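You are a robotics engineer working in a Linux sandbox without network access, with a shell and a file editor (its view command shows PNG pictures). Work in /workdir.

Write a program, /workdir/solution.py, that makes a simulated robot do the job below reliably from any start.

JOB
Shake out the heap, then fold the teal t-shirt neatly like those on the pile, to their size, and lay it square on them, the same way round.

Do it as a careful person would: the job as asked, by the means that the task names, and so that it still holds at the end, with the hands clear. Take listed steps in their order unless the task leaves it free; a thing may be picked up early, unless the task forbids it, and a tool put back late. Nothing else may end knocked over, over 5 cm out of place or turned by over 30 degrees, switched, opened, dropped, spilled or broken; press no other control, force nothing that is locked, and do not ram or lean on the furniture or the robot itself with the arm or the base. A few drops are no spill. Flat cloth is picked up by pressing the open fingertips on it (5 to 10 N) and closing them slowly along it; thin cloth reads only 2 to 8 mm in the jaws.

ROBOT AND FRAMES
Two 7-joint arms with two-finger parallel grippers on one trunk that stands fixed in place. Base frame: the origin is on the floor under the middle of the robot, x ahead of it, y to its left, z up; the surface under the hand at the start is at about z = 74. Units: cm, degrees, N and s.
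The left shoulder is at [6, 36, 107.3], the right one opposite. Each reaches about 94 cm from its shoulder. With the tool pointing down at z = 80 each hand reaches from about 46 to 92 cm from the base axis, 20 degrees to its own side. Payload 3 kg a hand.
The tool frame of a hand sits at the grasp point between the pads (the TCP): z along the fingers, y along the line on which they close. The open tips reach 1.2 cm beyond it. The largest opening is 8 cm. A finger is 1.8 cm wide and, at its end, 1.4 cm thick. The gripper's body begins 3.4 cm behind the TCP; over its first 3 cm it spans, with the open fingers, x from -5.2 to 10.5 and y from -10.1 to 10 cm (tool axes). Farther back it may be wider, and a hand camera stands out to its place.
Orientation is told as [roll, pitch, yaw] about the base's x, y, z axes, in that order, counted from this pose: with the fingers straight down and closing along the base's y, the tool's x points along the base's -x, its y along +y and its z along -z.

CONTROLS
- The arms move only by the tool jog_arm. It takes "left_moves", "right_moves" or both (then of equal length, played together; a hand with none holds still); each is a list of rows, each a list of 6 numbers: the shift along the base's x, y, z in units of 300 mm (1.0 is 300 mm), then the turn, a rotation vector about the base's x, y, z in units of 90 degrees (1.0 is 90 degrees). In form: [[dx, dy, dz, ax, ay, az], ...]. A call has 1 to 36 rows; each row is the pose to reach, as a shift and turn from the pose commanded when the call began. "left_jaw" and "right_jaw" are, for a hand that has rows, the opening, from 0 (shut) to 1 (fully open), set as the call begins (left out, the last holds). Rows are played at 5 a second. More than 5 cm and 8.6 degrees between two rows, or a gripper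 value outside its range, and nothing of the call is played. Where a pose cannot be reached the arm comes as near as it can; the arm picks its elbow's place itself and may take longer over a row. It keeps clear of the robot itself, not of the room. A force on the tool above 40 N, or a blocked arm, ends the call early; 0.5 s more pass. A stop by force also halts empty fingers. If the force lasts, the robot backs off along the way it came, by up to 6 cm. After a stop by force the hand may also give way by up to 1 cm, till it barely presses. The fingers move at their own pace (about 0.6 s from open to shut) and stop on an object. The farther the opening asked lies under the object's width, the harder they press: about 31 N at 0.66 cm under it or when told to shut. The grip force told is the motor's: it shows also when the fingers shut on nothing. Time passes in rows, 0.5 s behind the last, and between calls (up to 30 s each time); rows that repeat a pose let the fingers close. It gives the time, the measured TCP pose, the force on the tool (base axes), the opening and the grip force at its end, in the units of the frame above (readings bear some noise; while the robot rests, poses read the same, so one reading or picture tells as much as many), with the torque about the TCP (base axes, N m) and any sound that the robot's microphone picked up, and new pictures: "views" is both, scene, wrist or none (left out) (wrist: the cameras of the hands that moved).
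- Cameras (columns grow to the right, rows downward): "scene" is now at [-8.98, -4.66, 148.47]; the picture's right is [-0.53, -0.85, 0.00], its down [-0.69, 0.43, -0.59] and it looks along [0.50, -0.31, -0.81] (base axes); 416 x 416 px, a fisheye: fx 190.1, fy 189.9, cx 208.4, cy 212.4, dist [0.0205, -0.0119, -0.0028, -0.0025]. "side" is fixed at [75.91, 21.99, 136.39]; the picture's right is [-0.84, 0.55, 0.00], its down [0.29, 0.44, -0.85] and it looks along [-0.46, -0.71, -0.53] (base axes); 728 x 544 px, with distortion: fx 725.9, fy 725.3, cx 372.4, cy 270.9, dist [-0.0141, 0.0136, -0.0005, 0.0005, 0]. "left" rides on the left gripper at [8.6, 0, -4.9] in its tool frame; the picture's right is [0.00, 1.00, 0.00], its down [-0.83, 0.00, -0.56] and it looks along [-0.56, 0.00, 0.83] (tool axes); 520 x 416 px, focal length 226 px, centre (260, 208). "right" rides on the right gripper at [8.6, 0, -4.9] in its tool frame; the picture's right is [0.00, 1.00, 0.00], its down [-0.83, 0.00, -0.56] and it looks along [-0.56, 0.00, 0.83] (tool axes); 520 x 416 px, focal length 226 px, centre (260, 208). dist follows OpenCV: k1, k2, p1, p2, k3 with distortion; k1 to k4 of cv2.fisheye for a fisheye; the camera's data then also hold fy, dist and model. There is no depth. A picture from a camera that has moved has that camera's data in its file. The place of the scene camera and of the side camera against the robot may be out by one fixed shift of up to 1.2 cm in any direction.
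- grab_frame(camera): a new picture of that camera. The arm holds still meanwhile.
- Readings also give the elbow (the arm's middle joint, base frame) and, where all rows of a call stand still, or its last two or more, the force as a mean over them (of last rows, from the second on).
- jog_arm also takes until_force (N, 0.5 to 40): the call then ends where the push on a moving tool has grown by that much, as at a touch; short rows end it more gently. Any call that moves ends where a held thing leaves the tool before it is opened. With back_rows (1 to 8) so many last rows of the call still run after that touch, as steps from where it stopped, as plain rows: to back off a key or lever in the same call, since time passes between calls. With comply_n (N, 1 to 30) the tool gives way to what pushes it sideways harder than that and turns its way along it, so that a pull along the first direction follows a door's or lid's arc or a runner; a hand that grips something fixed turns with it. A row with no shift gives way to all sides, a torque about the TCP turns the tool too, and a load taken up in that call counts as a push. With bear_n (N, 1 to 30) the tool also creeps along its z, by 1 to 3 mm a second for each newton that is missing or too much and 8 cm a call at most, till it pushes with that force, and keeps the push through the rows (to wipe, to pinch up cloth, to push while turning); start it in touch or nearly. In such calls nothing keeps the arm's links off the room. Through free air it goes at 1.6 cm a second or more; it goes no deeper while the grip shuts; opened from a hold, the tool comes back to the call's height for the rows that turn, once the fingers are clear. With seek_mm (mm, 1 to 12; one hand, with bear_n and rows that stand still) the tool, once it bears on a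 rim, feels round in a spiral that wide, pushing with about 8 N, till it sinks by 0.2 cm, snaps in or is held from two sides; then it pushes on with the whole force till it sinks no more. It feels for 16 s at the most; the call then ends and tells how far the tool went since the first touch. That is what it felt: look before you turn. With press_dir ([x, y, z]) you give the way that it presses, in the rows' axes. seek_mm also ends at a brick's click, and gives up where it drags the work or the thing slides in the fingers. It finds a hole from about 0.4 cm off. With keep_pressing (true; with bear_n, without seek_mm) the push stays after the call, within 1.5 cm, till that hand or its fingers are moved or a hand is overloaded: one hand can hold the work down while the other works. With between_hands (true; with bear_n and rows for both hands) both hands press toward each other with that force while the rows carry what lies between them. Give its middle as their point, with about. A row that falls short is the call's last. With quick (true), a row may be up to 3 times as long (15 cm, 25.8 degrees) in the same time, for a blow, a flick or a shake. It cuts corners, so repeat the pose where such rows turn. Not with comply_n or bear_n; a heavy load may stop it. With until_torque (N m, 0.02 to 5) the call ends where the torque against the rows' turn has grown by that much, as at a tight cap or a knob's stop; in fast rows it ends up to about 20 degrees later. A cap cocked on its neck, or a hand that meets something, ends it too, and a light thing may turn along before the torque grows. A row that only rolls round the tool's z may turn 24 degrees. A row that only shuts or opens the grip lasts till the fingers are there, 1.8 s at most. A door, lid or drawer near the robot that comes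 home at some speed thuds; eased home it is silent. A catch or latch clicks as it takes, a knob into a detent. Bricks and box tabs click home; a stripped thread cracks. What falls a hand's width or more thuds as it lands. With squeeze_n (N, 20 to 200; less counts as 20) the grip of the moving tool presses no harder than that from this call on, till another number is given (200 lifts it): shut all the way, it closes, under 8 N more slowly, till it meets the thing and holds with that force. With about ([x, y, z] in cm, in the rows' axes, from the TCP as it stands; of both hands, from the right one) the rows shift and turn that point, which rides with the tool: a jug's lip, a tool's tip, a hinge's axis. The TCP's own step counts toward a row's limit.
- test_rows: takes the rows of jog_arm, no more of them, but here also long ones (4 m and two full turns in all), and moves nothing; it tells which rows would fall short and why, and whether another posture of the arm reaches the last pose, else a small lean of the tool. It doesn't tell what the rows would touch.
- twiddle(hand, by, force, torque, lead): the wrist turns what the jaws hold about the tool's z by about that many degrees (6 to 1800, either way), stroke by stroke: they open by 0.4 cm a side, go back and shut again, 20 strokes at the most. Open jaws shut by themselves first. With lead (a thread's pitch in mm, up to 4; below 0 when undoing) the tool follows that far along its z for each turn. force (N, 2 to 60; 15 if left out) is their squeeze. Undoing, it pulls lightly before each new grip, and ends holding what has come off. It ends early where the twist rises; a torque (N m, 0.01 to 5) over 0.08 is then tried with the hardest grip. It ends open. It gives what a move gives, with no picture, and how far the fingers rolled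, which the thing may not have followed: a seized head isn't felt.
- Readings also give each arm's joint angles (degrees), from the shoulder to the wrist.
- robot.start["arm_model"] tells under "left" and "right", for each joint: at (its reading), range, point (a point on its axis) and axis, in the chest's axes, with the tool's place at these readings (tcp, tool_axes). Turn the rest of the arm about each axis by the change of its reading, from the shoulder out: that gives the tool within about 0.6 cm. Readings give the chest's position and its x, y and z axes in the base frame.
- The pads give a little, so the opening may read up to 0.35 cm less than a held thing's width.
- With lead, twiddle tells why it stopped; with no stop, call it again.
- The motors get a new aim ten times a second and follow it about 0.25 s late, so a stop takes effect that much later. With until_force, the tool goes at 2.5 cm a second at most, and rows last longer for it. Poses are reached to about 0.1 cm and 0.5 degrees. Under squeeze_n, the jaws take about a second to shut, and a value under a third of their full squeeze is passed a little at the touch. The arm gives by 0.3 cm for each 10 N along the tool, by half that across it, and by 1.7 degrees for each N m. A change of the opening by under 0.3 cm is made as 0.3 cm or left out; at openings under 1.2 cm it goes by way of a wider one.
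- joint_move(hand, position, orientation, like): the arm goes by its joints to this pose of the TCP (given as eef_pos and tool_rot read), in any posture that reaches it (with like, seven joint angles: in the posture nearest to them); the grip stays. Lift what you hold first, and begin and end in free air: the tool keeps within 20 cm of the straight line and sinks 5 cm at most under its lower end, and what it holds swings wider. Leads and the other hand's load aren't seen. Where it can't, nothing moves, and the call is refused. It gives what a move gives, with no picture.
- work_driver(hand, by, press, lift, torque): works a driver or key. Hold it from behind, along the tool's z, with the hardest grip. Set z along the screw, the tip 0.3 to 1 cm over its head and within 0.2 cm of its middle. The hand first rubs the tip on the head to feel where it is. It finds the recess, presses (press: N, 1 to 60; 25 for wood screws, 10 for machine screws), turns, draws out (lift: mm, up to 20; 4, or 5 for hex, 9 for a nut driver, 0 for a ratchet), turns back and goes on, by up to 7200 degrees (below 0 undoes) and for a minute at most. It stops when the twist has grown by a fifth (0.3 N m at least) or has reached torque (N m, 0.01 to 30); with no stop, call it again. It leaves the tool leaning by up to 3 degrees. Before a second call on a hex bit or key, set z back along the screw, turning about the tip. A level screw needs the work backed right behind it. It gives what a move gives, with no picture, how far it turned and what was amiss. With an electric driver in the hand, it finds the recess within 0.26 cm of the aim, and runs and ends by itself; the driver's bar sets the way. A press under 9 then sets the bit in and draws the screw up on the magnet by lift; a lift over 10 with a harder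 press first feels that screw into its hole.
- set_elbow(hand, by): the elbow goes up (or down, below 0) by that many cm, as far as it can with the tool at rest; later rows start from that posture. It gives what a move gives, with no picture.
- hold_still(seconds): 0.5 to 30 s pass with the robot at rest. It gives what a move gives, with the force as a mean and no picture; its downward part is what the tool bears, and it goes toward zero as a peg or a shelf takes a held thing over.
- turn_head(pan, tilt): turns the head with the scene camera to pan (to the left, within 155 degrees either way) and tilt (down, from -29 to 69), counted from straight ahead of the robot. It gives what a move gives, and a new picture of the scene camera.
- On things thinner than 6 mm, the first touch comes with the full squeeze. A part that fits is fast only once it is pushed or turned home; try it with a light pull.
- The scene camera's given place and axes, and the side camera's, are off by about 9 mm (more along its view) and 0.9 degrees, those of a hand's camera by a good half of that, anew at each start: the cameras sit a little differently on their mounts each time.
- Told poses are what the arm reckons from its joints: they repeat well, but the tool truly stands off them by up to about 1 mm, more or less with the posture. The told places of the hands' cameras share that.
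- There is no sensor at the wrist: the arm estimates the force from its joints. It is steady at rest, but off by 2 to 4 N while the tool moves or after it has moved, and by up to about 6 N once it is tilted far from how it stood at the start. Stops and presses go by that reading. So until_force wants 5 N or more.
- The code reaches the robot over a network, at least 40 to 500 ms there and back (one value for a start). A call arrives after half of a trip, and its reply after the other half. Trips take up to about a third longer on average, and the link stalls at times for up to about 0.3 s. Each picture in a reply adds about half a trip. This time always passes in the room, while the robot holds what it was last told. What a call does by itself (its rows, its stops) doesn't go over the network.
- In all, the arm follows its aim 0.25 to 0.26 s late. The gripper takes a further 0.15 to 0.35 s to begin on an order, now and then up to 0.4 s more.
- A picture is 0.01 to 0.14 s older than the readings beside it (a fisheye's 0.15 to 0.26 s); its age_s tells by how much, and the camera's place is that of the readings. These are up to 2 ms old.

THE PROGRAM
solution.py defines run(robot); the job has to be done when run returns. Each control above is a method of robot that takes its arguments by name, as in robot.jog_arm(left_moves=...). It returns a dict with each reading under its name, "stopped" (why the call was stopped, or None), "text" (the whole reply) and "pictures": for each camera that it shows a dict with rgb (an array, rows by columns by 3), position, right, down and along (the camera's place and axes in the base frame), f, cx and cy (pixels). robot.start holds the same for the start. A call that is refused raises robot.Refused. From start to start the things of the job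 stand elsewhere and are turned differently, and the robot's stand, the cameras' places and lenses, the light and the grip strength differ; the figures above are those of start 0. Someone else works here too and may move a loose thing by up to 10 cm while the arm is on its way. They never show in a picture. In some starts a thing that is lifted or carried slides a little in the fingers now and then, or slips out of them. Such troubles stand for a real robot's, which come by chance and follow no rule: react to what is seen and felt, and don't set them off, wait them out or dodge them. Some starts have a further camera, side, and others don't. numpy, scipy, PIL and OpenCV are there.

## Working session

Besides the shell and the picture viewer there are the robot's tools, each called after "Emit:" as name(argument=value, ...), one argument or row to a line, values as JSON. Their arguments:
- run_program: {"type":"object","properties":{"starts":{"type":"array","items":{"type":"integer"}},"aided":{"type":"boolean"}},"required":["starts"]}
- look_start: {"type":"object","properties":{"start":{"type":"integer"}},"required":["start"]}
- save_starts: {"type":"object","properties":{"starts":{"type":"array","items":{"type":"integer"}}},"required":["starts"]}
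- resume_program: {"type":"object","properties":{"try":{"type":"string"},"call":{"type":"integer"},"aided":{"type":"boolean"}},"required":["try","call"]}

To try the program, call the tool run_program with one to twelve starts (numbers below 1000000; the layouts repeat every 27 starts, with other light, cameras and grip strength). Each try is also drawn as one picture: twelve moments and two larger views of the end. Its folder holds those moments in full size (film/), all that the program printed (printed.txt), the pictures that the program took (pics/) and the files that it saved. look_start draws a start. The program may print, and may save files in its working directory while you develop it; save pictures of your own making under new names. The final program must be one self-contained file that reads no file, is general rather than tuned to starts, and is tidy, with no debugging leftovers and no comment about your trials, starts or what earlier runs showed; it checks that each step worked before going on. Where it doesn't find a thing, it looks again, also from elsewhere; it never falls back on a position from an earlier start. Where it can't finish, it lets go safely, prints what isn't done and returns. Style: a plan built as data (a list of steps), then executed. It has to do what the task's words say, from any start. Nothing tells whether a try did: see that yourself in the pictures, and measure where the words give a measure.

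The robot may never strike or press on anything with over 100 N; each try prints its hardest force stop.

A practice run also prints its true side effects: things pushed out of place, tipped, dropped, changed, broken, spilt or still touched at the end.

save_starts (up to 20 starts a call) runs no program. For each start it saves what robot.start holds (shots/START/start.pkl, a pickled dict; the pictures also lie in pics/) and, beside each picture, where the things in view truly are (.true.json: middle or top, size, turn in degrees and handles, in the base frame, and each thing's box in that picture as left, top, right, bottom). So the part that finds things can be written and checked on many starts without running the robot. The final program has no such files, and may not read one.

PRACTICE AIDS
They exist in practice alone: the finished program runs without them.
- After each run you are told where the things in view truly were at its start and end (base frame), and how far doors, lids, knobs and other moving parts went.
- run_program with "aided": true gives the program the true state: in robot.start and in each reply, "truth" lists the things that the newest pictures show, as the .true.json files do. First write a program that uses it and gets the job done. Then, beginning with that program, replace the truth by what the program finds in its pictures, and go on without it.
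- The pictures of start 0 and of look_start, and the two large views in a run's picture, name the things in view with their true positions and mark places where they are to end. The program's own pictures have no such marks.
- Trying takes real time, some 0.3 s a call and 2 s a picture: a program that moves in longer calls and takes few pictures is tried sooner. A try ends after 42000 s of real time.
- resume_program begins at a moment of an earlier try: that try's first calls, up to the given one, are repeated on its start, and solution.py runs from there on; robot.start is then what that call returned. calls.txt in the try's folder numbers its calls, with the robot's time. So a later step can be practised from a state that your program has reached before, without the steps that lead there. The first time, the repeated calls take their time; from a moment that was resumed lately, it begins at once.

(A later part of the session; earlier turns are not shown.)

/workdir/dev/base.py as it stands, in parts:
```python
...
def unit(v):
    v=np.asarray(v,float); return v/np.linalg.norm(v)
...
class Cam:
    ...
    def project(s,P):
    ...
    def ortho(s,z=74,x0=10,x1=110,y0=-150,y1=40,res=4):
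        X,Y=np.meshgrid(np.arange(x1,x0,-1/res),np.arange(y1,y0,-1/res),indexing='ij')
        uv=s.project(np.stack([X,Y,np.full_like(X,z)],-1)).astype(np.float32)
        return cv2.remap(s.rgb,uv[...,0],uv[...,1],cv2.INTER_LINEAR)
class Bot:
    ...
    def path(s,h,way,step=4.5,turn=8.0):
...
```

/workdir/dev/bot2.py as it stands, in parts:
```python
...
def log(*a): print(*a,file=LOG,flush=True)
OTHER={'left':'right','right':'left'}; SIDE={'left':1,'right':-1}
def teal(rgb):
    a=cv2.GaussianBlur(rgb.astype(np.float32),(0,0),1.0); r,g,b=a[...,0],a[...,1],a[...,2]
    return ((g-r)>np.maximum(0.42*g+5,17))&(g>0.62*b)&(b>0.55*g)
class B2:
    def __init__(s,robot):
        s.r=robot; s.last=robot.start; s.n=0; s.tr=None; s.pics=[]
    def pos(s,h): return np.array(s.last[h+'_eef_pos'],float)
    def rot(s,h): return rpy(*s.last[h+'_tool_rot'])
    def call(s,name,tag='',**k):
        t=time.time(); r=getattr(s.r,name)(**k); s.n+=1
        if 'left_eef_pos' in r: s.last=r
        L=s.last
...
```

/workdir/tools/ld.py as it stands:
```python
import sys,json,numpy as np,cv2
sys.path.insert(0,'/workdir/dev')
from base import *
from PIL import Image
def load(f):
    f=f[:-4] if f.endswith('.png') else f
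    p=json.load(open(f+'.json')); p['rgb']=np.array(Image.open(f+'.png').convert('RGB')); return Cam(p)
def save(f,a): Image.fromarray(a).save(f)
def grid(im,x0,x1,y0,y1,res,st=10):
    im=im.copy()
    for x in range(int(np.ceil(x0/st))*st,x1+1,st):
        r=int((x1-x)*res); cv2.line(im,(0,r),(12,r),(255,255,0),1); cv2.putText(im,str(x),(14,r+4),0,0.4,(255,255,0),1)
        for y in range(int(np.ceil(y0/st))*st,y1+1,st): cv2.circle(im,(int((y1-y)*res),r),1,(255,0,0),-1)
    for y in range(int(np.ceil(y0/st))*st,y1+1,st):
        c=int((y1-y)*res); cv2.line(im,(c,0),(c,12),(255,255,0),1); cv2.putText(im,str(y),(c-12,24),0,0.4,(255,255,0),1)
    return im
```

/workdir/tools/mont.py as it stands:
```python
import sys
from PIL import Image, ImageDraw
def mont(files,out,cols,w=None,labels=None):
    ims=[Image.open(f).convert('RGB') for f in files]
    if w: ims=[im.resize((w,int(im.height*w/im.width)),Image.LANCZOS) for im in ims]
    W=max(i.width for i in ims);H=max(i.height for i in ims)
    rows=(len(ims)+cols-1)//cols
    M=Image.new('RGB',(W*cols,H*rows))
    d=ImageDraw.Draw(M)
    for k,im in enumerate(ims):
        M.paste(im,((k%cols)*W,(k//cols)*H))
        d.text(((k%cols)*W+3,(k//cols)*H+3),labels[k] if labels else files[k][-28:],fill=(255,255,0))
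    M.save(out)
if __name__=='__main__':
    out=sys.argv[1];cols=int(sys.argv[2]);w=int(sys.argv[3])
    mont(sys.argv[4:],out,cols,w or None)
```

View /tmp/a1.png

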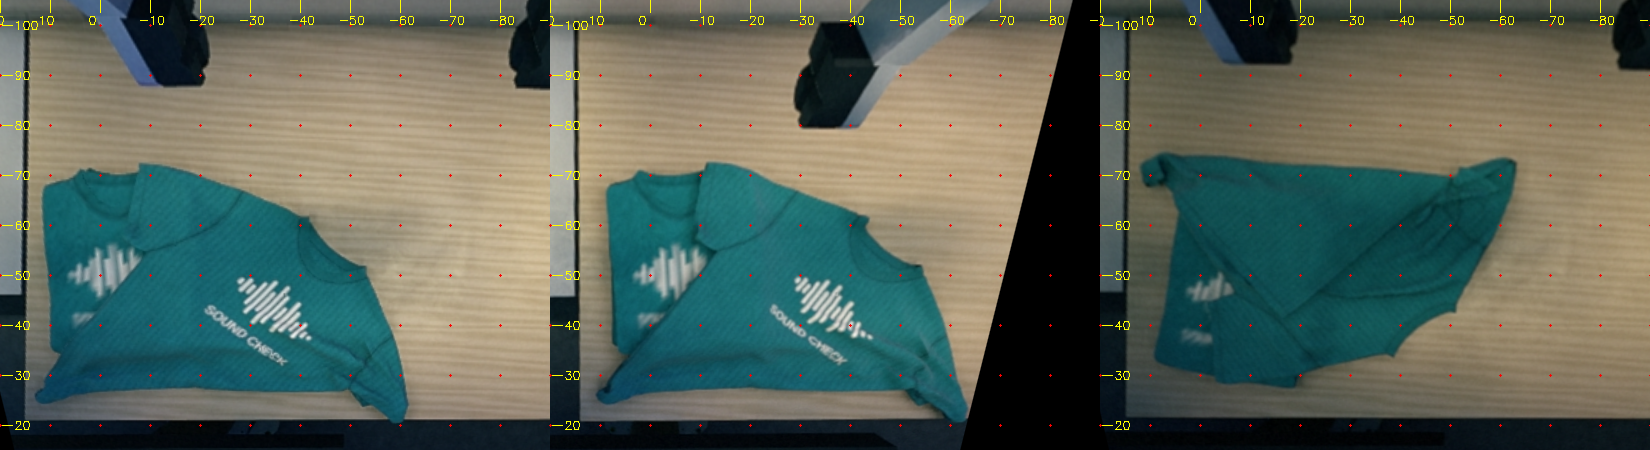

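```bash
cd /workdir; python3 tools/mont.py /tmp/a2.png 4 420 runs/006_start0/p007_left.png runs/006_start0/p008_left.png runs/006_start0/p007_scene.png runs/006_start4/p007_left.png runs/006_start4/p008_left.png runs/006_start10/p013_scene.png runs/006_start10/p016_scene.png runs/006_start10/p017_right.png 2>&1 | tail -1; ls runs/006_start10/*.png | tr '\n' ' '; cut -c1-220 runs/006_start10/log.txt | sed -n 14,60p
```

```text
FileNotFoundError: [Errno 2] No such file or directory: 'runs/006_start10/p017_right.png'
runs/006_start10/film.png runs/006_start10/p001_scene.png runs/006_start10/p002_left.png runs/006_start10/p002_right.png runs/006_start10/p004_right.png runs/006_start10/p005_right.png runs/006_start10/p005_scene.png runs/006_start10/p006_left.png runs/006_start10/p006_right.png runs/006_start10/p006_scene.png runs/006_start10/p007_left.png runs/006_start10/p007_scene.png runs/006_start10/p008_left.png runs/006_start10/p008_scene.png runs/006_start10/p009_left.png runs/006_start10/p009_scene.png runs/006_start10/p010_left.png runs/006_start10/p010_scene.png runs/006_start10/p011_left.png runs/006_start10/p011_right.png runs/006_start10/p011_scene.png runs/006_start10/p012_left.png runs/006_start10/p012_right.png runs/006_start10/p012_scene.png runs/006_start10/p013_left.png runs/006_start10/p013_right.png runs/006_start10/p013_scene.png runs/006_start10/p014_left.png runs/006_start10/p014_right.png runs/006_start10/p014_scene.png runs/006_start10/p016_left.png runs/006_start10/p016_right.png runs/006_start10/p016_scene.png     P [56.2, -10.0, 76.9] -91.0
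#6 jog_arm t=20.7 w=253  | l [58.99, 21.03, 99.97] F[-0.6, -2.4, 0.4] o8.0 | r [42.02, -0.02, 182.0] F[-3.3, 1.2, -6.2] o0.38
    T [[39.4, 6.3, 106.9], [48.6, -2.7, 129.5], [42.8, 1.0, 182.1], [49.6, -5.5, 114.1]] neck [34.1, 0.7, 145.9] open 0.07 top 184.3
    P [56.2, -10.0, 76.9] -91.0
#7 jog_arm t=22.7 w=73  | l [58.93, 20.98, 119.21] F[-0.7, -2.8, -0.5] o8.0 | r [42.0, -0.03, 181.99] F[-2.9, 1.7, -5.5] o0.38
    T [[38.9, 6.8, 107.0], [48.0, -2.5, 129.4], [42.8, 1.0, 182.1], [48.8, -5.3, 114.0]] neck [33.9, 1.2, 146.0] open 0.07 top 184.3
#8 jog_arm t=24.7 w=83  | l [44.11, 26.99, 119.14] F[-0.1, -3.2, 0.1] o8.0 | r [41.95, 0.03, 181.97] F[-0.6, 0.9, -4.8] o0.38
    T [[38.8, 6.9, 107.0], [47.9, -2.4, 129.4], [42.8, 1.1, 182.0], [48.7, -5.2, 114.0]] neck [33.8, 1.5, 146.0] open 0.07 top 184.3
lowest [ 40.23055556   0.53611111 111.        ] truth [ 38.8   6.9 107. ]
#9 jog_arm t=27.2 w=111  | l [48.63, -6.71, 115.01] F[-1.6, -2.0, 0.4] o8.0 | r [41.99, -0.02, 181.95] F[-3.1, 1.6, -5.8] o0.38
    T [[39.0, -5.2, 107.1], [45.7, -10.0, 130.5], [42.8, 1.0, 182.0], [45.7, -14.1, 115.2]] neck [34.4, 1.3, 145.9] open 0.08 top 184.3
    P [56.2, -10.0, 76.9] -91.0
#10 jog_arm t=29.0 w=88  | l [48.62, -6.72, 114.99] F[-1.4, -2.8, -0.6] o0.19 | r [42.01, -0.04, 181.95] F[-2.7, 1.5, -5.8] o0.38
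    T [[39.2, -4.3, 107.1], [44.8, -8.9, 130.2], [42.8, 1.0, 182.0], [45.3, -11.9, 114.8]] neck [34.9, 3.3, 145.9] open 0.07 top 184.3
    P [56.2, -10.0, 76.9] -91.0
L 67.61624139213892
#11 jog_arm t=31.8 w=151  | l [48.01, 32.76, 159.95] F[-2.1, -3.4, 0.7] o0.19 | r [47.95, -32.74, 159.99] F[-1.9, 1.7, -1.8] o0.38
    T [[46.0, 28.8, 114.7], [55.7, -11.2, 111.9], [48.6, -31.7, 159.4], [49.3, 31.8, 151.8]] neck [49.2, -1.2, 140.2] open 0.16 top 161.5
#12 jog_arm t=35.8 w=201  | l [48.0, 32.78, 159.96] F[-2.3, -4.1, 2.3] o0.19 | r [47.95, -32.76, 160.02] F[-2.2, 0.8, -2.9] o0.38
    T [[46.8, 28.8, 114.7], [47.8, -18.3, 109.6], [48.7, -31.7, 159.4], [49.6, 31.9, 151.9]] neck [49.3, -1.2, 140.3] open 0.15 top 161.6
#13 jog_arm t=38.8 w=147  | l [70.05, 4.28, 144.99] F[0.3, -3.7, 2.2] o0.19 | r [70.07, -60.29, 145.05] F[-1.0, 0.8, -3.7] o0.38
    T [[65.3, 0.1, 100.0], [66.2, -46.9, 95.0], [71.2, -60.1, 144.4], [72.1, 3.4, 136.7]] neck [72.0, -29.6, 125.1] open 0.19 top 146.4
#14 jog_arm t=44.0 w=264  | l [26.96, 4.31, 82.01] F[-1.0, -1.6, 1.3] o0.19 | r [26.91, -60.32, 81.99] F[-2.0, 0.9, -0.3] o0.38
    T [[68.0, -1.2, 78.3], [70.3, -46.3, 74.2], [27.2, -60.2, 80.6], [33.9, 0.9, 76.9]] neck [43.7, -31.3, 76.1] open 0.6 top 82.9
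    P [56.2, -10.0, 76.9] -91.0
#15 jog_arm t=45.9 w=94  | l [26.99, 4.34, 82.03] F[-0.5, -1.3, 1.1] o7.98 | r [26.94, -60.31, 82.0] F[-2.0, 0.5, 0.1] o7.98
#16 jog_arm t=49.8 w=19  | l [51.81, -2.04, 126.22] F[0.0, -1.6, -0.5] o7.98 | r [54.78, -50.02, 135.21] F[-0.8, 0.3, -0.2] o7.98
    T [[68.0, -1.2, 78.3], [70.2, -46.3, 74.2], [27.3, -61.3, 75.1], [35.9, 0.2, 74.1]] neck [44.0, -30.5, 74.8] open 0.61 top 81.6
```

```bash
cd /workdir; python3 tools/mont.py /tmp/a2.png 4 420 runs/006_start0/p007_left.png runs/006_start0/p008_left.png runs/006_start4/p007_left.png runs/006_start4/p008_left.png runs/006_start0/p007_scene.png runs/006_start10/p012_scene.png runs/006_start10/p016_scene.png runs/006_start10/p016_right.png
```

```text
(no output)
```

View /tmp/a2.png

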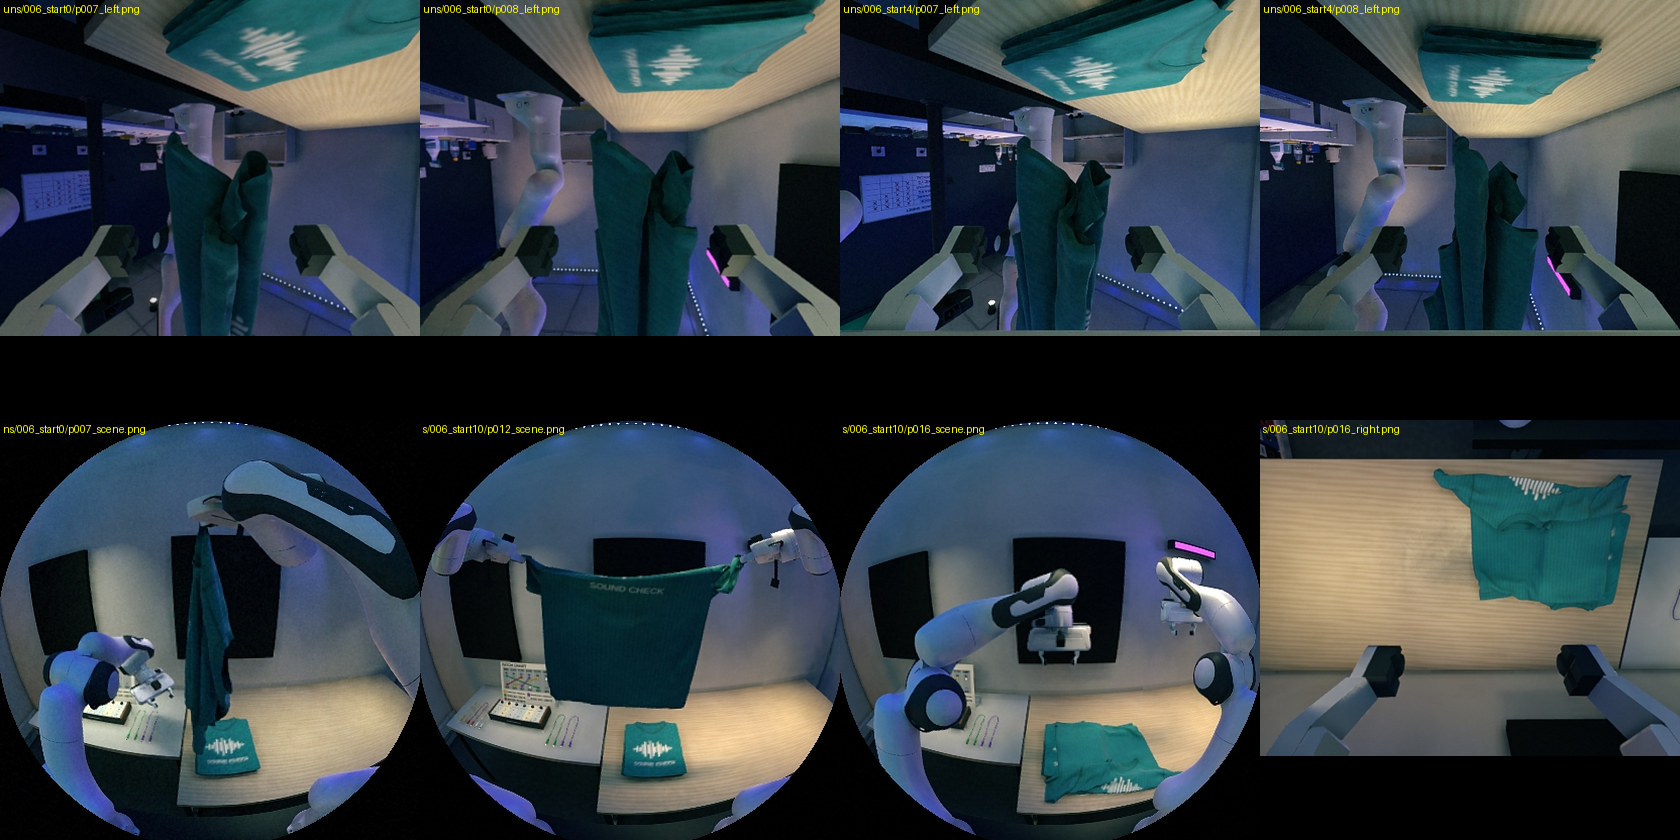

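```bash
cd /workdir; cat > dev/tips.py <<'E'
from scipy.signal import find_peaks
def tip_rays(cam,axis):
    """Rays to the downward tips of cloth that hangs about a vertical axis."""
    d=np.array(axis[:2])-cam.pos[:2]; dist=np.linalg.norm(d); f=np.r_[d/dist,0]; l=np.array([-f[1],f[0],0])
    S,Z=np.meshgrid(np.arange(-24,24,.2),np.arange(-0.2*dist,1.0*dist,.2))
    P=cam.pos+dist*f+S[...,None]*l+Z[...,None]*[0,0,1.]
    uv=cam.project(P).astype(np.float32)
    m=cv2.remap(teal(cam.rgb).astype(np.uint8),uv[...,0],uv[...,1],cv2.INTER_NEAREST)>0
    m=ndi.binary_opening(ndi.binary_closing(m,iterations=2),iterations=2)
    lab,n=ndi.label(m)
    if n==0: return [],m
    m=lab==1+np.argmax(ndi.sum(m&(Z>0.25*dist),lab,range(1,n+1)))
    low=np.where(m.any(0),m.argmax(0),len(m)).astype(float)
    pk,_=find_peaks(-ndi.gaussian_filter1d(low,2),prominence=7)
    out=[]
    for j in pk:
        i=int(low[max(j-3,0):j+4].min()); lab,_=ndi.label(m[i:i+10]); k=lab[:,j][lab[:,j]>0]
        if len(k)==0: continue
        s=np.nonzero(lab==k[0])[1].mean()
        out.append(unit(dist*f+(-24+.2*s)*l+[0,0,Z[i,0]]))
    return out,m
def tips(cams,axis):
    a,b=cams; found=[]
    for i,u in enumerate(tip_rays(a,axis)[0]):
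        for j,v in enumerate(tip_rays(b,axis)[0]):
            t=np.linalg.lstsq(np.c_[u,-v],b.pos-a.pos,rcond=None)[0]; p,q=a.pos+t[0]*u,b.pos+t[1]*v
            if min(t)>8 and np.linalg.norm((p+q)[:2]/2-axis[:2])<18: found.append((np.linalg.norm(p-q),i,j,(p+q)/2))
    out=[]; used=set()
    for e,i,j,p in sorted(found,key=lambda f:f[0]):
        if e<2 and ('a',i) not in used and ('b',j) not in used: out.append(p); used|={('a',i),('b',j)}
    return sorted(out,key=lambda p:p[2])
E
cat > /tmp/t1.py <<'E'
import sys,re,glob; sys.path.insert(0,'/workdir/tools')
from ld import *
from scipy import ndimage as ndi
src=open('/workdir/dev/bot2.py').read(); exec(src[src.index('def teal'):src.index('class B2')])
exec(open('/workdir/dev/tips.py').read())
ims=[]
for k in (0,2,4,6,8,10,12,1,3,5,7,9):
    d=f'/workdir/runs/006_start{k}/'; L=open(d+'log.txt').read().split('\n')
    for i,l in enumerate(L):
        if l.startswith('lowest'):
            n=[int(re.match(r'#(\d+)',x).group(1)) for x in L[:i] if x.startswith('#')][-1]
            T=[x for x in L[:i] if x.startswith('    T')][-1]
            h='left' if glob.glob(d+f'p{n:03d}_left.png') else 'right'
            cams=[load(d+f'p{m:03d}_{h}') for m in (n-1,n)]
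            print(k,h,[p.round(1).tolist() for p in tips(cams,np.array([42,0.]))],T[6:110])
            for c in cams:
                m=tip_rays(c,np.array([42,0.]))[1]; ims.append(cv2.resize(m[::-1].astype(np.uint8)*255,(160,130)))
while len(ims)%8: ims.append(ims[0]*0)
save('/tmp/a3.png',np.vstack([np.hstack(ims[i:i+8]) for i in range(0,len(ims),8)]))
E
python3 /tmp/t1.py; python3 - <<'E'
import json,glob
for k in range(27):
    t=json.load(open(glob.glob(f'/workdir/shots/{k}/pics/000_scene.true.json')[0]))['things']
    p=max([x for x in t if x['name'].startswith('folded')],key=lambda x:x['centre'][2]); print(k,p['centre'],p['yaw'],'side' if glob.glob(f'/workdir/shots/{k}/pics/000_side.png') else '',end=' | ')
E
```

```text
0 left [[37.4, 5.3, 91.0]] [[38.1, 7.0, 91.6], [48.4, -3.0, 113.8], [42.9, 1.1, 165.3], [51.5, -2.6, 97.9]] neck [34.7, -2.0, 129.2
2 left [] [[41.8, 7.6, 105.3], [45.5, -3.8, 127.5], [42.9, 1.0, 181.6], [44.0, -6.9, 112.7]] neck [35.5, 6.1, 145.
4 left [[41.0, 6.0, 92.2]] [[41.6, 8.0, 91.9], [45.2, -4.7, 114.4], [42.8, 1.1, 166.8], [47.6, -6.4, 98.7]] neck [34.5, 3.2, 130.6]
6 left [[40.8, 6.0, 108.3]] [[40.3, 7.8, 107.2], [47.8, -3.2, 129.5], [42.9, 1.0, 181.6], [49.0, -5.1, 114.0]] neck [34.3, 2.3, 146.
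8 left [[37.7, 5.0, 92.9]] [[37.6, 5.9, 91.7], [47.4, -2.8, 114.1], [43.0, 1.0, 166.1], [49.8, -4.1, 98.5]] neck [33.7, -0.8, 130.5
10 left [[39.2, 5.3, 108.2]] [[38.8, 6.9, 107.0], [47.9, -2.4, 129.4], [42.8, 1.1, 182.0], [48.7, -5.2, 114.0]] neck [33.8, 1.5, 146.
12 left [[37.2, 4.5, 91.6], [48.7, 0.5, 96.5]] [[38.1, 6.9, 91.6], [48.2, -2.8, 114.1], [42.9, 1.0, 165.7], [51.1, -2.1, 98.1]] neck [34.5, -1.7, 129.8
1 left [[36.1, 2.5, 91.6], [49.5, 5.4, 92.7]] [[39.7, -6.6, 103.0], [45.1, -6.0, 105.6], [48.9, 6.3, 92.8], [36.3, 4.2, 92.1]] neck [43.1, 5.1, 98.2] 
1 right [] [[45.4, -8.9, 132.4], [38.4, -3.6, 109.0], [43.8, -2.3, 121.4], [43.6, -1.4, 179.9]] neck [51.3, 4.2, 15
3 left [[38.0, 4.6, 91.1]] [[42.8, 0.9, 150.7], [45.8, -0.4, 121.4], [38.4, 5.7, 90.8], [45.2, -3.0, 129.5]] neck [41.4, -1.9, 110.
3 right [] [[46.0, -7.4, 111.5], [49.9, 0.5, 135.2], [42.8, -1.1, 179.2], [40.7, -0.4, 119.8]] neck [53.1, 1.7, 153
5 left [[37.8, 4.1, 90.8], [50.0, 4.0, 92.5]] [[37.5, -4.7, 101.8], [41.5, -7.4, 101.6], [48.9, 4.6, 92.6], [38.0, 5.6, 91.5]] neck [44.7, 2.6, 97.8] 
5 right [] [[47.4, -3.0, 133.0], [37.2, -2.5, 109.1], [44.5, -1.7, 120.1], [42.2, -1.1, 179.1]] neck [47.8, 5.1, 15
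7 left [[37.0, 5.0, 129.1]] [[42.6, 0.7, 179.7], [39.0, -0.2, 141.3], [48.0, 4.2, 107.1], [40.3, 1.2, 128.4]] neck [41.0, -2.9, 114.
9 left [[37.5, 4.0, 91.3], [50.0, 6.4, 92.8]] [[38.1, -4.3, 101.7], [42.3, -5.7, 100.9], [48.5, 6.8, 92.8], [37.4, 5.3, 91.8]] neck [45.2, 4.7, 98.0] 
9 right [] [[49.5, -7.0, 133.3], [34.4, -10.8, 109.9], [49.0, -1.5, 121.8], [42.5, -0.4, 178.9]] neck [39.7, 2.7, 1
0 [53.8, -6.5, 76.9] -87.0 side | 1 [43.2, -10.6, 76.9] -89.0 side | 2 [47.5, -12.5, 76.9] -89.0 side | 3 [55.4, -7.1, 76.9] -95.0 side | 4 [48.2, -10.5, 76.9] -100.0 side | 5 [48.9, -7.8, 76.9] -88.0 side | 6 [52.6, -7.5, 76.9] -88.0 side | 7 [55.7, -12.6, 76.9] -82.0 side | 8 [54.0, -9.4, 76.9] -84.0 side | 9 [45.4, -12.9, 76.9] -89.0 side | 10 [56.2, -10.0, 76.9] -91.0 side | 11 [47.9, -11.8, 76.9] -94.0 side | 12 [52.9, -11.3, 76.9] -87.0 side | 13 [44.2, -8.2, 76.9] -93.0 side | 14 [54.0, -10.8, 76.9] -95.0 side | 15 [49.7, -12.7, 76.9] -86.0 side | 16 [48.5, -6.5, 76.9] -91.0 side | 17 [57.9, -9.8, 76.9] -99.0 side | 18 [50.5, -7.0, 76.9] -91.0 side | 19 [43.1, -13.4, 76.9] -85.0 side | 20 [45.3, -7.4, 76.9] -92.0 side | 21 [49.9, -7.7, 76.9] -90.0 side | 22 [46.4, -8.2, 76.9] -83.0 side | 23 [57.3, -11.9, 76.9] -84.0 side | 24 [52.2, -10.1, 76.9] -95.0 side | 25 [49.1, -9.7, 76.9] -86.0 side | 26 [51.6, -10.2, 76.9] -88.0 side | 
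```

View /tmp/a3.png

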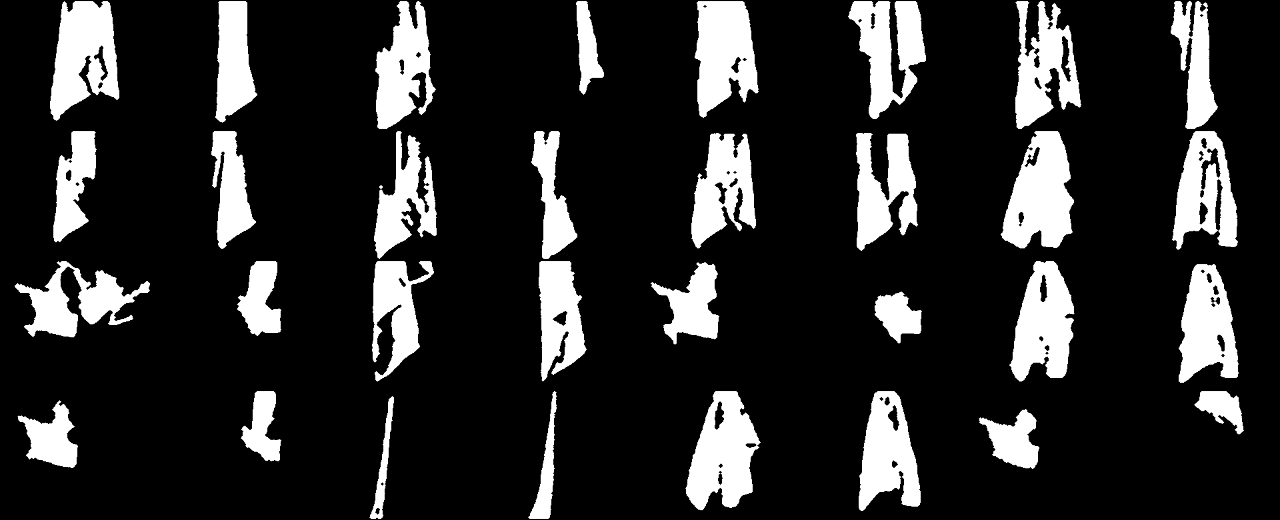

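```bash
cd /workdir; ls runs/006_start1/*right.png | tr '\n' ' '; cat > /tmp/t2.py <<'E'
import sys; sys.path.insert(0,'/workdir/tools')
from ld import *
fs=['006_start2/p007_left','006_start2/p008_left','006_start6/p008_left','006_start10/p008_left','006_start7/p008_left','006_start0/p008_left']
import glob
fs+=[f[14:-4] for f in sorted(glob.glob('/workdir/runs/006_start1/p*right.png'))[-7:-5]]
ims=[]
for f in fs:
    a=load('/workdir/runs/'+f).rgb[::-1,::-1]; a=(255*(a/255.)**0.6).astype(np.uint8); ims.append(cv2.resize(a,(416,333)))
save('/tmp/a4.png',np.vstack([np.hstack(ims[:4]),np.hstack(ims[4:])])); print(fs)
E
python3 /tmp/t2.py
```

```text
runs/006_start1/p003_right.png runs/006_start1/p004_right.png runs/006_start1/p005_right.png runs/006_start1/p006_right.png runs/006_start1/p010_right.png runs/006_start1/p011_right.png runs/006_start1/p014_right.png runs/006_start1/p015_right.png runs/006_start1/p016_right.png runs/006_start1/p017_right.png runs/006_start1/p018_right.png runs/006_start1/p019_right.png ['006_start2/p007_left', '006_start2/p008_left', '006_start6/p008_left', '006_start10/p008_left', '006_start7/p008_left', '006_start0/p008_left', '006_start1/p011_right', '006_start1/p014_right']
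```

View /tmp/a4.png

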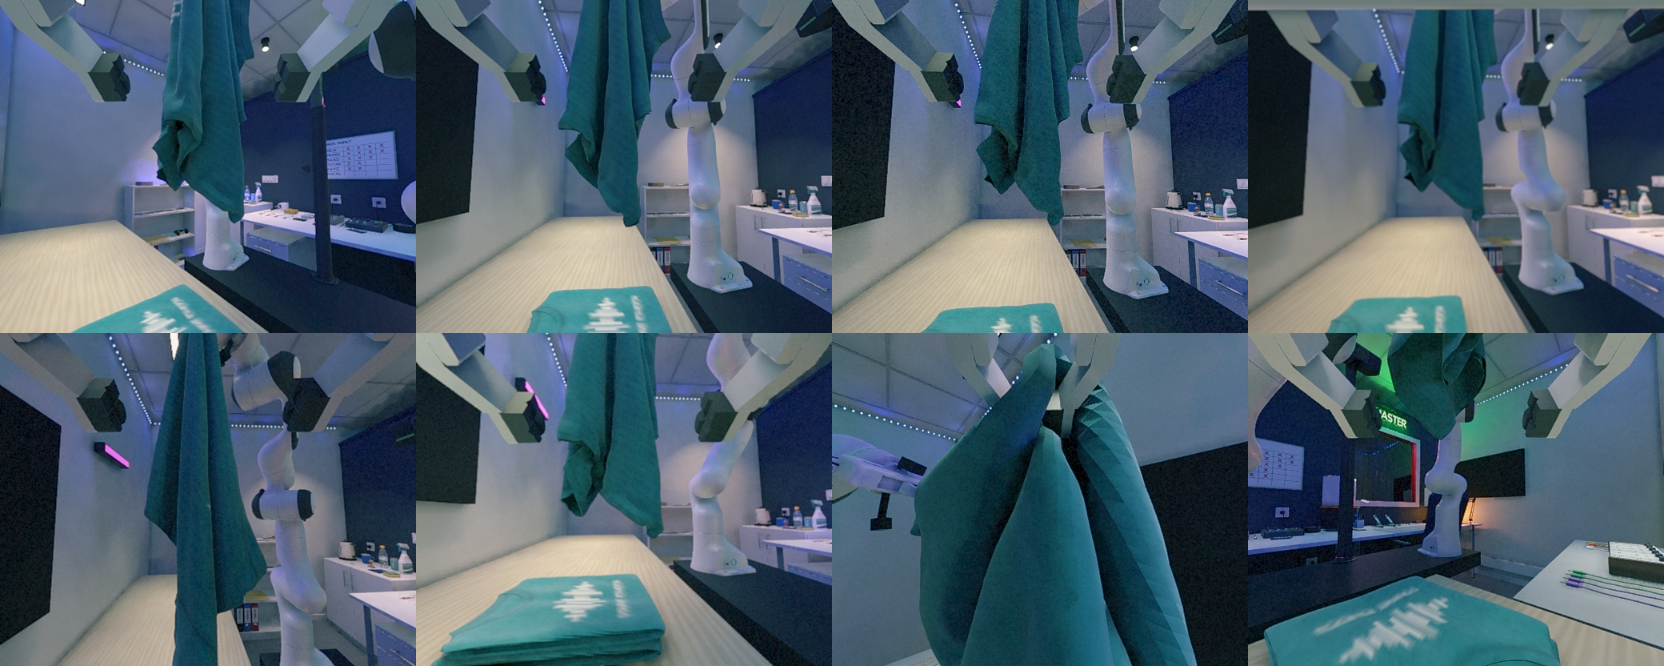

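```bash
cd /workdir; cat > /tmp/t3.py <<'E'
import sys; sys.path.insert(0,'/workdir/tools')
from ld import *
fs=['006_start2/p007_left','006_start2/p008_left','006_start6/p008_left','006_start10/p008_left','006_start7/p008_left','006_start1/p014_right']
ims=[];im2=[];im3=[]
for f in fs:
    a=load('/workdir/runs/'+f).rgb[::-1,::-1]; a=cv2.GaussianBlur(a.astype(np.float32),(0,0),1.5)+4
    r,g,b=a[...,0],a[...,1],a[...,2]
    ims.append(cv2.resize(cv2.applyColorMap((np.clip(r/g,0,1.25)*204).astype(np.uint8),cv2.COLORMAP_TURBO)[...,::-1],(280,224)))
    im2.append(cv2.resize(cv2.applyColorMap((np.clip(b/g/2.5,0,1)*255).astype(np.uint8),cv2.COLORMAP_TURBO)[...,::-1],(280,224)))
    m=(r<0.68*g)&(b<1.5*g)&(b>0.8*g)
    im3.append(cv2.resize(np.dstack([m*255]*3).astype(np.uint8),(280,224)))
    for p in [(250,100),(240,200),(220,180),(230,230),(100,100),(300,40)]: print(a[p[1],p[0]].round()-4,end=' ')
    print()
save('/tmp/a5.png',np.vstack([np.hstack(ims),np.hstack(im2),np.hstack(im3)]))
E
python3 /tmp/t3.py
```

```text
[ 6. 31. 43.] [ 3. 20. 24.] [1. 5. 6.] [128. 118. 167.] [ 59.  77. 121.] [ 2. 22. 40.] 
[ 4. 31. 51.] [ 5. 33. 42.] [ 5. 26. 29.] [ 8. 38. 52.] [ 63.  77. 118.] [ 3. 24. 43.] 
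[ 4. 29. 42.] [ 3. 27. 33.] [ 3. 13. 12.] [28. 45. 61.] [ 56.  73. 122.] [ 4. 31. 42.] 
[ 2. 23. 37.] [ 2. 25. 31.] [ 3. 19. 20.] [35. 48. 65.] [ 55.  68. 115.] [ 4. 33. 44.] 
[ 3. 28. 42.] [ 4. 23. 39.] [ 1.  8. 13.] [ 1. 20. 34.] [57. 60. 65.] [34. 42. 68.] 
[ 3. 29. 33.] [20. 35. 51.] [19. 25. 45.] [ 1.  3. 14.] [ 2.  8. 21.] [28. 60. 57.] 
```

View /tmp/a5.png

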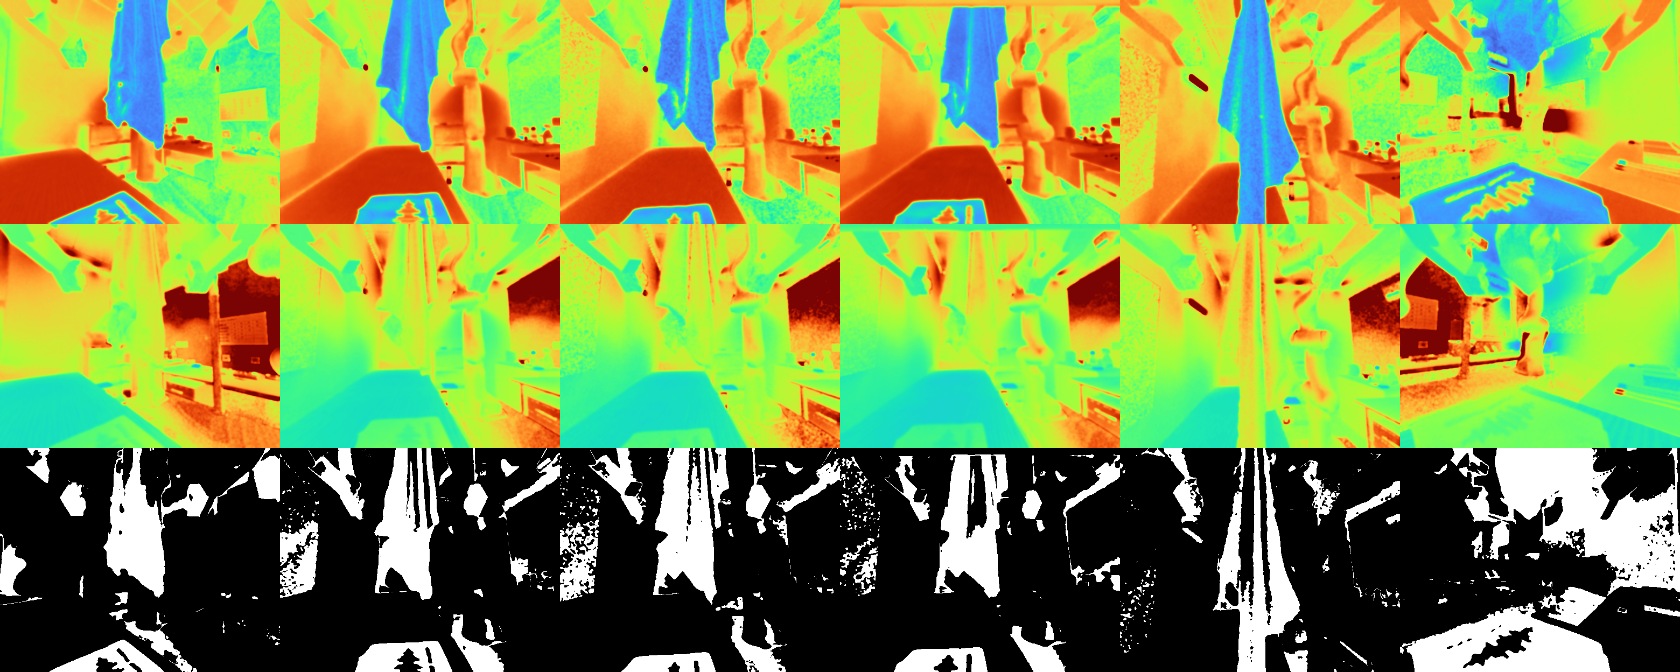

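```bash
cd /workdir; python3 - <<'E'
s=open('dev/bot2.py').read()
s=s.replace("return ((g-r)>np.maximum(0.42*g+5,17))&(g>0.62*b)&(b>0.55*g)","return (r+2<0.40*(g+2))&(b<2.1*g)&(b>0.72*g)")
open('dev/bot2.py','w').write(s)
E
sed -i 's#/tmp/a3.png#/tmp/a6.png#' /tmp/t1.py; python3 /tmp/t1.py
cat > /tmp/t4.py <<'E'
import sys; sys.path.insert(0,'/workdir/tools')
from ld import *
import glob
for k in (0,2,4,8,10,12):
    c=load(f'/workdir/runs/006_start{k}/p016_right'); o=c.ortho(74.5,15,105,-90,20,2).astype(float)
    a=cv2.GaussianBlur(o,(0,0),1); r=(a[...,0]+2)/(a[...,1]+2); m=r<0.6; m[:50]=0; m[165:]=0
    print(k,np.percentile(r[m],[5,50,85]).round(2),np.median(a[m],0),np.median(a[60:120,190:210].reshape(-1,3),0))
for k in range(0,27,3):
  for n in('scene','right'):
    c=load(f'/workdir/shots/{k}/pics/000_{n}'); uv=c.project(np.array([58,-40,84.])).astype(int)
    if 0<uv[0]<c.rgb.shape[1] and 0<uv[1]<c.rgb.shape[0]: print(k,n,c.rgb[uv[1]-3:uv[1]+3,uv[0]-3:uv[0]+3].reshape(-1,3).mean(0).round(),end=' ')
E
python3 /tmp/t4.py
```

```text
0 left [[37.4, 5.2, 91.1], [51.0, -0.4, 94.6]] [[38.1, 7.0, 91.6], [48.4, -3.0, 113.8], [42.9, 1.1, 165.3], [51.5, -2.6, 97.9]] neck [34.7, -2.0, 129.2
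2 left [[41.9, 6.2, 107.1]] [[41.8, 7.6, 105.3], [45.5, -3.8, 127.5], [42.9, 1.0, 181.6], [44.0, -6.9, 112.7]] neck [35.5, 6.1, 145.
4 left [[41.0, 6.1, 92.2]] [[41.6, 8.0, 91.9], [45.2, -4.7, 114.4], [42.8, 1.1, 166.8], [47.6, -6.4, 98.7]] neck [34.5, 3.2, 130.6]
6 left [[40.8, 6.1, 108.3], [49.8, -3.6, 111.1]] [[40.3, 7.8, 107.2], [47.8, -3.2, 129.5], [42.9, 1.0, 181.6], [49.0, -5.1, 114.0]] neck [34.3, 2.3, 146.
8 left [[37.4, 4.0, 91.9], [49.5, -3.2, 96.0]] [[37.6, 5.9, 91.7], [47.4, -2.8, 114.1], [43.0, 1.0, 166.1], [49.8, -4.1, 98.5]] neck [33.7, -0.8, 130.5
10 left [[39.1, 5.3, 108.2], [48.8, -3.6, 111.9]] [[38.8, 6.9, 107.0], [47.9, -2.4, 129.4], [42.8, 1.1, 182.0], [48.7, -5.2, 114.0]] neck [33.8, 1.5, 146.
12 left [[37.2, 4.5, 91.6], [49.9, -1.2, 95.4]] [[38.1, 6.9, 91.6], [48.2, -2.8, 114.1], [42.9, 1.0, 165.7], [51.1, -2.1, 98.1]] neck [34.5, -1.7, 129.8
1 left [[35.7, 2.1, 91.5], [49.2, 4.8, 92.8]] [[39.7, -6.6, 103.0], [45.1, -6.0, 105.6], [48.9, 6.3, 92.8], [36.3, 4.2, 92.1]] neck [43.1, 5.1, 98.2] 
1 right [[27.9, 8.7, 115.9]] [[45.4, -8.9, 132.4], [38.4, -3.6, 109.0], [43.8, -2.3, 121.4], [43.6, -1.4, 179.9]] neck [51.3, 4.2, 15
3 left [[39.0, 6.2, 91.1]] [[42.8, 0.9, 150.7], [45.8, -0.4, 121.4], [38.4, 5.7, 90.8], [45.2, -3.0, 129.5]] neck [41.4, -1.9, 110.
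3 right [[42.3, -6.7, 115.0]] [[46.0, -7.4, 111.5], [49.9, 0.5, 135.2], [42.8, -1.1, 179.2], [40.7, -0.4, 119.8]] neck [53.1, 1.7, 153
5 left [[37.7, 4.0, 90.8], [49.6, 3.4, 92.4]] [[37.5, -4.7, 101.8], [41.5, -7.4, 101.6], [48.9, 4.6, 92.6], [38.0, 5.6, 91.5]] neck [44.7, 2.6, 97.8] 
5 right [[38.6, -6.3, 107.5]] [[47.4, -3.0, 133.0], [37.2, -2.5, 109.1], [44.5, -1.7, 120.1], [42.2, -1.1, 179.1]] neck [47.8, 5.1, 15
7 left [[40.8, 0.7, 128.7]] [[42.6, 0.7, 179.7], [39.0, -0.2, 141.3], [48.0, 4.2, 107.1], [40.3, 1.2, 128.4]] neck [41.0, -2.9, 114.
9 left [[37.5, 4.1, 91.4], [49.7, 6.0, 92.9]] [[38.1, -4.3, 101.7], [42.3, -5.7, 100.9], [48.5, 6.8, 92.8], [37.4, 5.3, 91.8]] neck [45.2, 4.7, 98.0] 
9 right [] [[49.5, -7.0, 133.3], [34.4, -10.8, 109.9], [49.0, -1.5, 121.8], [42.5, -0.4, 178.9]] neck [39.7, 2.7, 1
0 [0.19 0.25 0.3 ] [ 22.51559775  98.38746061 106.70834107] [191.56139457 174.28274181 141.47381727]
2 [0.18 0.21 0.32] [15.90958583 81.46424509 91.18059724] [165.14960293 153.32722559 125.37330659]
4 [0.16 0.21 0.28] [14.04140371 72.11186359 74.71444665] [159.75713668 142.41510995 110.57812477]
8 [0.16 0.21 0.28] [12.1012495  67.60347262 72.21569493] [149.30289116 131.99409529 103.16448969]
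10 [0.21 0.26 0.31] [21.86966593 90.64446493 93.73560167] [189.33003996 165.54291557 128.70753874]
12 [0.17 0.23 0.29] [19.35466903 90.28842496 96.67236119] [179.93224012 167.04122131 133.33368591]
0 scene [ 53. 141. 142.] 0 right [ 7. 49. 55.] 3 scene [35. 98. 98.] 3 right [20. 62. 64.] 6 scene [ 54. 141. 144.] 6 right [11. 68. 76.] 9 scene [ 43. 124. 133.] 9 right [14. 53. 62.] 12 scene [ 60. 144. 145.] 12 right [ 45. 123. 119.] 15 scene [ 54. 133. 135.] 15 right [18. 50. 54.] 18 scene [ 44. 123. 124.] 18 right [34. 95. 96.] 21 scene [ 82. 185. 179.] 21 right [11. 21. 22.] 24 scene [ 70. 156. 150.] 24 right [ 75. 149. 142.] 
```

View /tmp/a6.png

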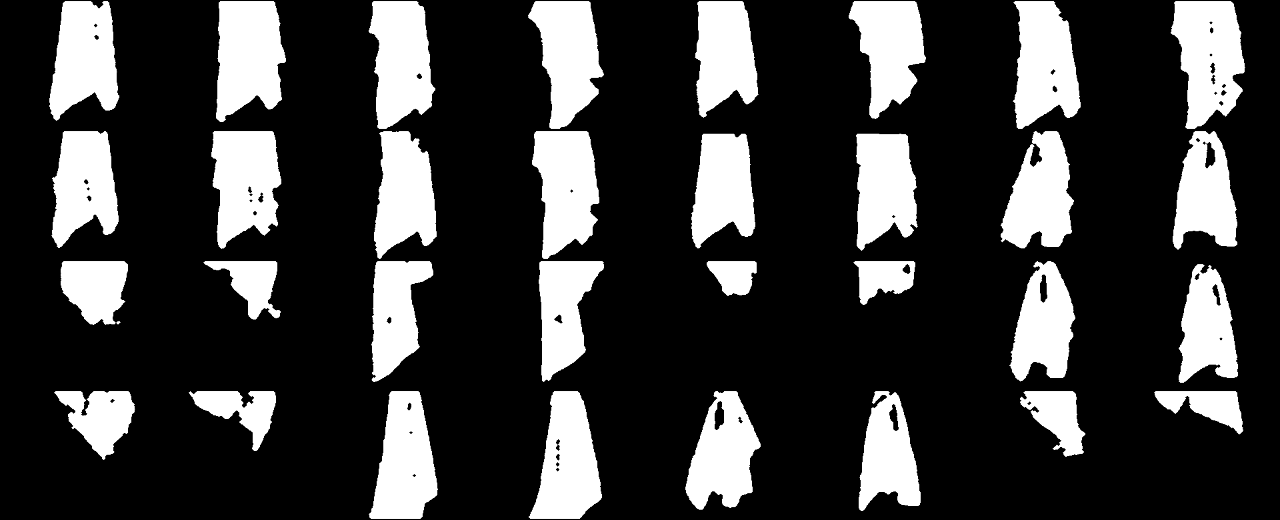

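```bash
cd /workdir; python3 - <<'E'
s=open('dev/bot2.py').read()
s=s.replace("def teal(rgb):","def teal(rgb,ratio=0.40):").replace("r+2<0.40*(g+2)","r+2<ratio*(g+2)")
open('dev/bot2.py','w').write(s)
E
cat > dev/flat.py <<'E'
from scipy.optimize import minimize
class Plan:
    """Top view of the table: 4 px per cm, row = x, column = y."""
    X0,X1,Y0,Y1,RES=10,102,-120,30,4
    def __init__(s,cam,z):
        X,Y=np.meshgrid(np.arange(s.X0,s.X1,1/s.RES),np.arange(s.Y0,s.Y1,1/s.RES),indexing='ij')
        uv=cam.project(np.stack([X,Y,np.full_like(X,z)],-1)).astype(np.float32)
        s.rgb=cv2.remap(cam.rgb,uv[...,0],uv[...,1],cv2.INTER_LINEAR)
        m=ndi.binary_opening(teal(s.rgb,0.68)&(s.rgb[...,1]>22)&(X>20),iterations=1)
        lab,n=ndi.label(ndi.binary_fill_holes(m))
        s.mask=lab==1+np.argmax(np.bincount(lab.ravel())[1:])
        s.sdf=(ndi.distance_transform_edt(~s.mask)-ndi.distance_transform_edt(s.mask))/s.RES
        c=max(cv2.findContours(s.mask.astype(np.uint8),cv2.RETR_EXTERNAL,cv2.CHAIN_APPROX_NONE)[0],key=len)[:,0,::-1]
        s.outline=c/s.RES+[s.X0,s.Y0]
    def px(s,p): return (np.asarray(p)[...,:2]-[s.X0,s.Y0])*s.RES
    def dist(s,p): return ndi.map_coordinates(s.sdf,np.moveaxis(s.px(p),-1,0),order=1,mode='nearest')
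    def edge(s,p,d,reach=30):
        t=np.arange(0,reach,.1); out=s.dist(p+t[:,None]*d)>0
        return t[out.argmax()] if out.any() and not out[0] else None
def left_of(e): return np.array([-e[1],e[0]])
def collar(plan):
    u=np.r_[np.arange(-17,-7.5,1.),np.arange(-6,6.1,1.),np.arange(8,17.5,1.)]
    v=-np.where(abs(u)>7.6,(abs(u)-7.6)*0.37,1.9*(1-(u/7.6)**2))
    def cost(q):
        e=np.stack([np.cos(q[...,2]),np.sin(q[...,2])],-1)[...,None,:]; w=np.stack([-e[...,1],e[...,0]],-1)
        p=q[...,None,:2]+u[:,None]*w+v[:,None]*e
        return np.minimum(abs(plan.dist(p)),1.5).mean(-1)+0.3*(plan.dist(p-2*e)>0).mean(-1)+0.3*(plan.dist(p+2*e)<0).mean(-1)
    c=plan.outline[::3]; a=np.radians(np.arange(0,360,6))
    Q=np.concatenate([c[:,None]+1.9*np.c_[np.cos(a),np.sin(a)],np.broadcast_to(a[:,None],(len(c),len(a),1))],-1).reshape(-1,3)
    k=cost(Q); best=min((minimize(cost,Q[i],method='Nelder-Mead',options=dict(initial_simplex=Q[i]+np.vstack([np.zeros(3),np.diag([.6,.6,.05])]),xatol=.02,fatol=.002)) for i in np.argsort(k)[:4]),key=lambda r:r.fun)
    return best.x[:2],np.array([np.cos(best.x[2]),np.sin(best.x[2])]),best.fun
E
cat > /tmp/t5.py <<'E'
import sys,re,glob; sys.path.insert(0,'/workdir/tools')
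from ld import *
from scipy import ndimage as ndi
src=open('/workdir/dev/bot2.py').read(); exec(src[src.index('def teal'):src.index('class B2')])
exec(open('/workdir/dev/flat.py').read())
ims=[]
for k in (0,2,4,8,12,10):
    t=time.time(); p=Plan(load(f'/workdir/runs/006_start{k}/p016_right'),74.5); c,e,f=collar(p)
    print(k,c.round(1),e.round(2),round(f,2),round(time.time()-t,2),[l for l in open(f'/workdir/runs/006_start{k}/log.txt') if 'neck' in l][-1].split('neck')[1][:22])
    im=p.rgb.copy()
    for q in p.outline: im[tuple(p.px(q).round().astype(int))]=255,255,0
    for q in (c+7.6*left_of(e),c-7.6*left_of(e),c-5*e): cv2.circle(im,tuple(p.px(q)[::-1].round().astype(int).tolist()),3,(255,0,0),-1)
    ims.append(im[::-1,::-1][:,:450])
save('/tmp/a7.png',np.vstack([np.hstack(ims[:3]),np.hstack(ims[3:])]))
E
python3 /tmp/t5.py
```

```text
0 [ 56.9 -46.5] [ 0.75 -0.66] 0.36 0.34  [56.4, -46.5, 74.2] o
2 [ 55.4 -41.2] [ 0.77 -0.64] 0.43 0.27  [54.9, -40.5, 74.3] o
4 [ 29.9 -25.1] [-0.96 -0.27] 0.48 0.27  [39.8, -44.1, 74.2] o
8 [ 67.4 -32.4] [ 0.87 -0.49] 0.5 0.28  [56.2, -45.6, 74.2] o
12 [ 30.7 -18.8] [-1. -0.] 0.47 0.25  [39.3, -43.9, 74.2] o
10 [ 70.7 -25. ] [ 0.97 -0.23] 0.55 0.3  [44.0, -30.5, 74.8] o
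```

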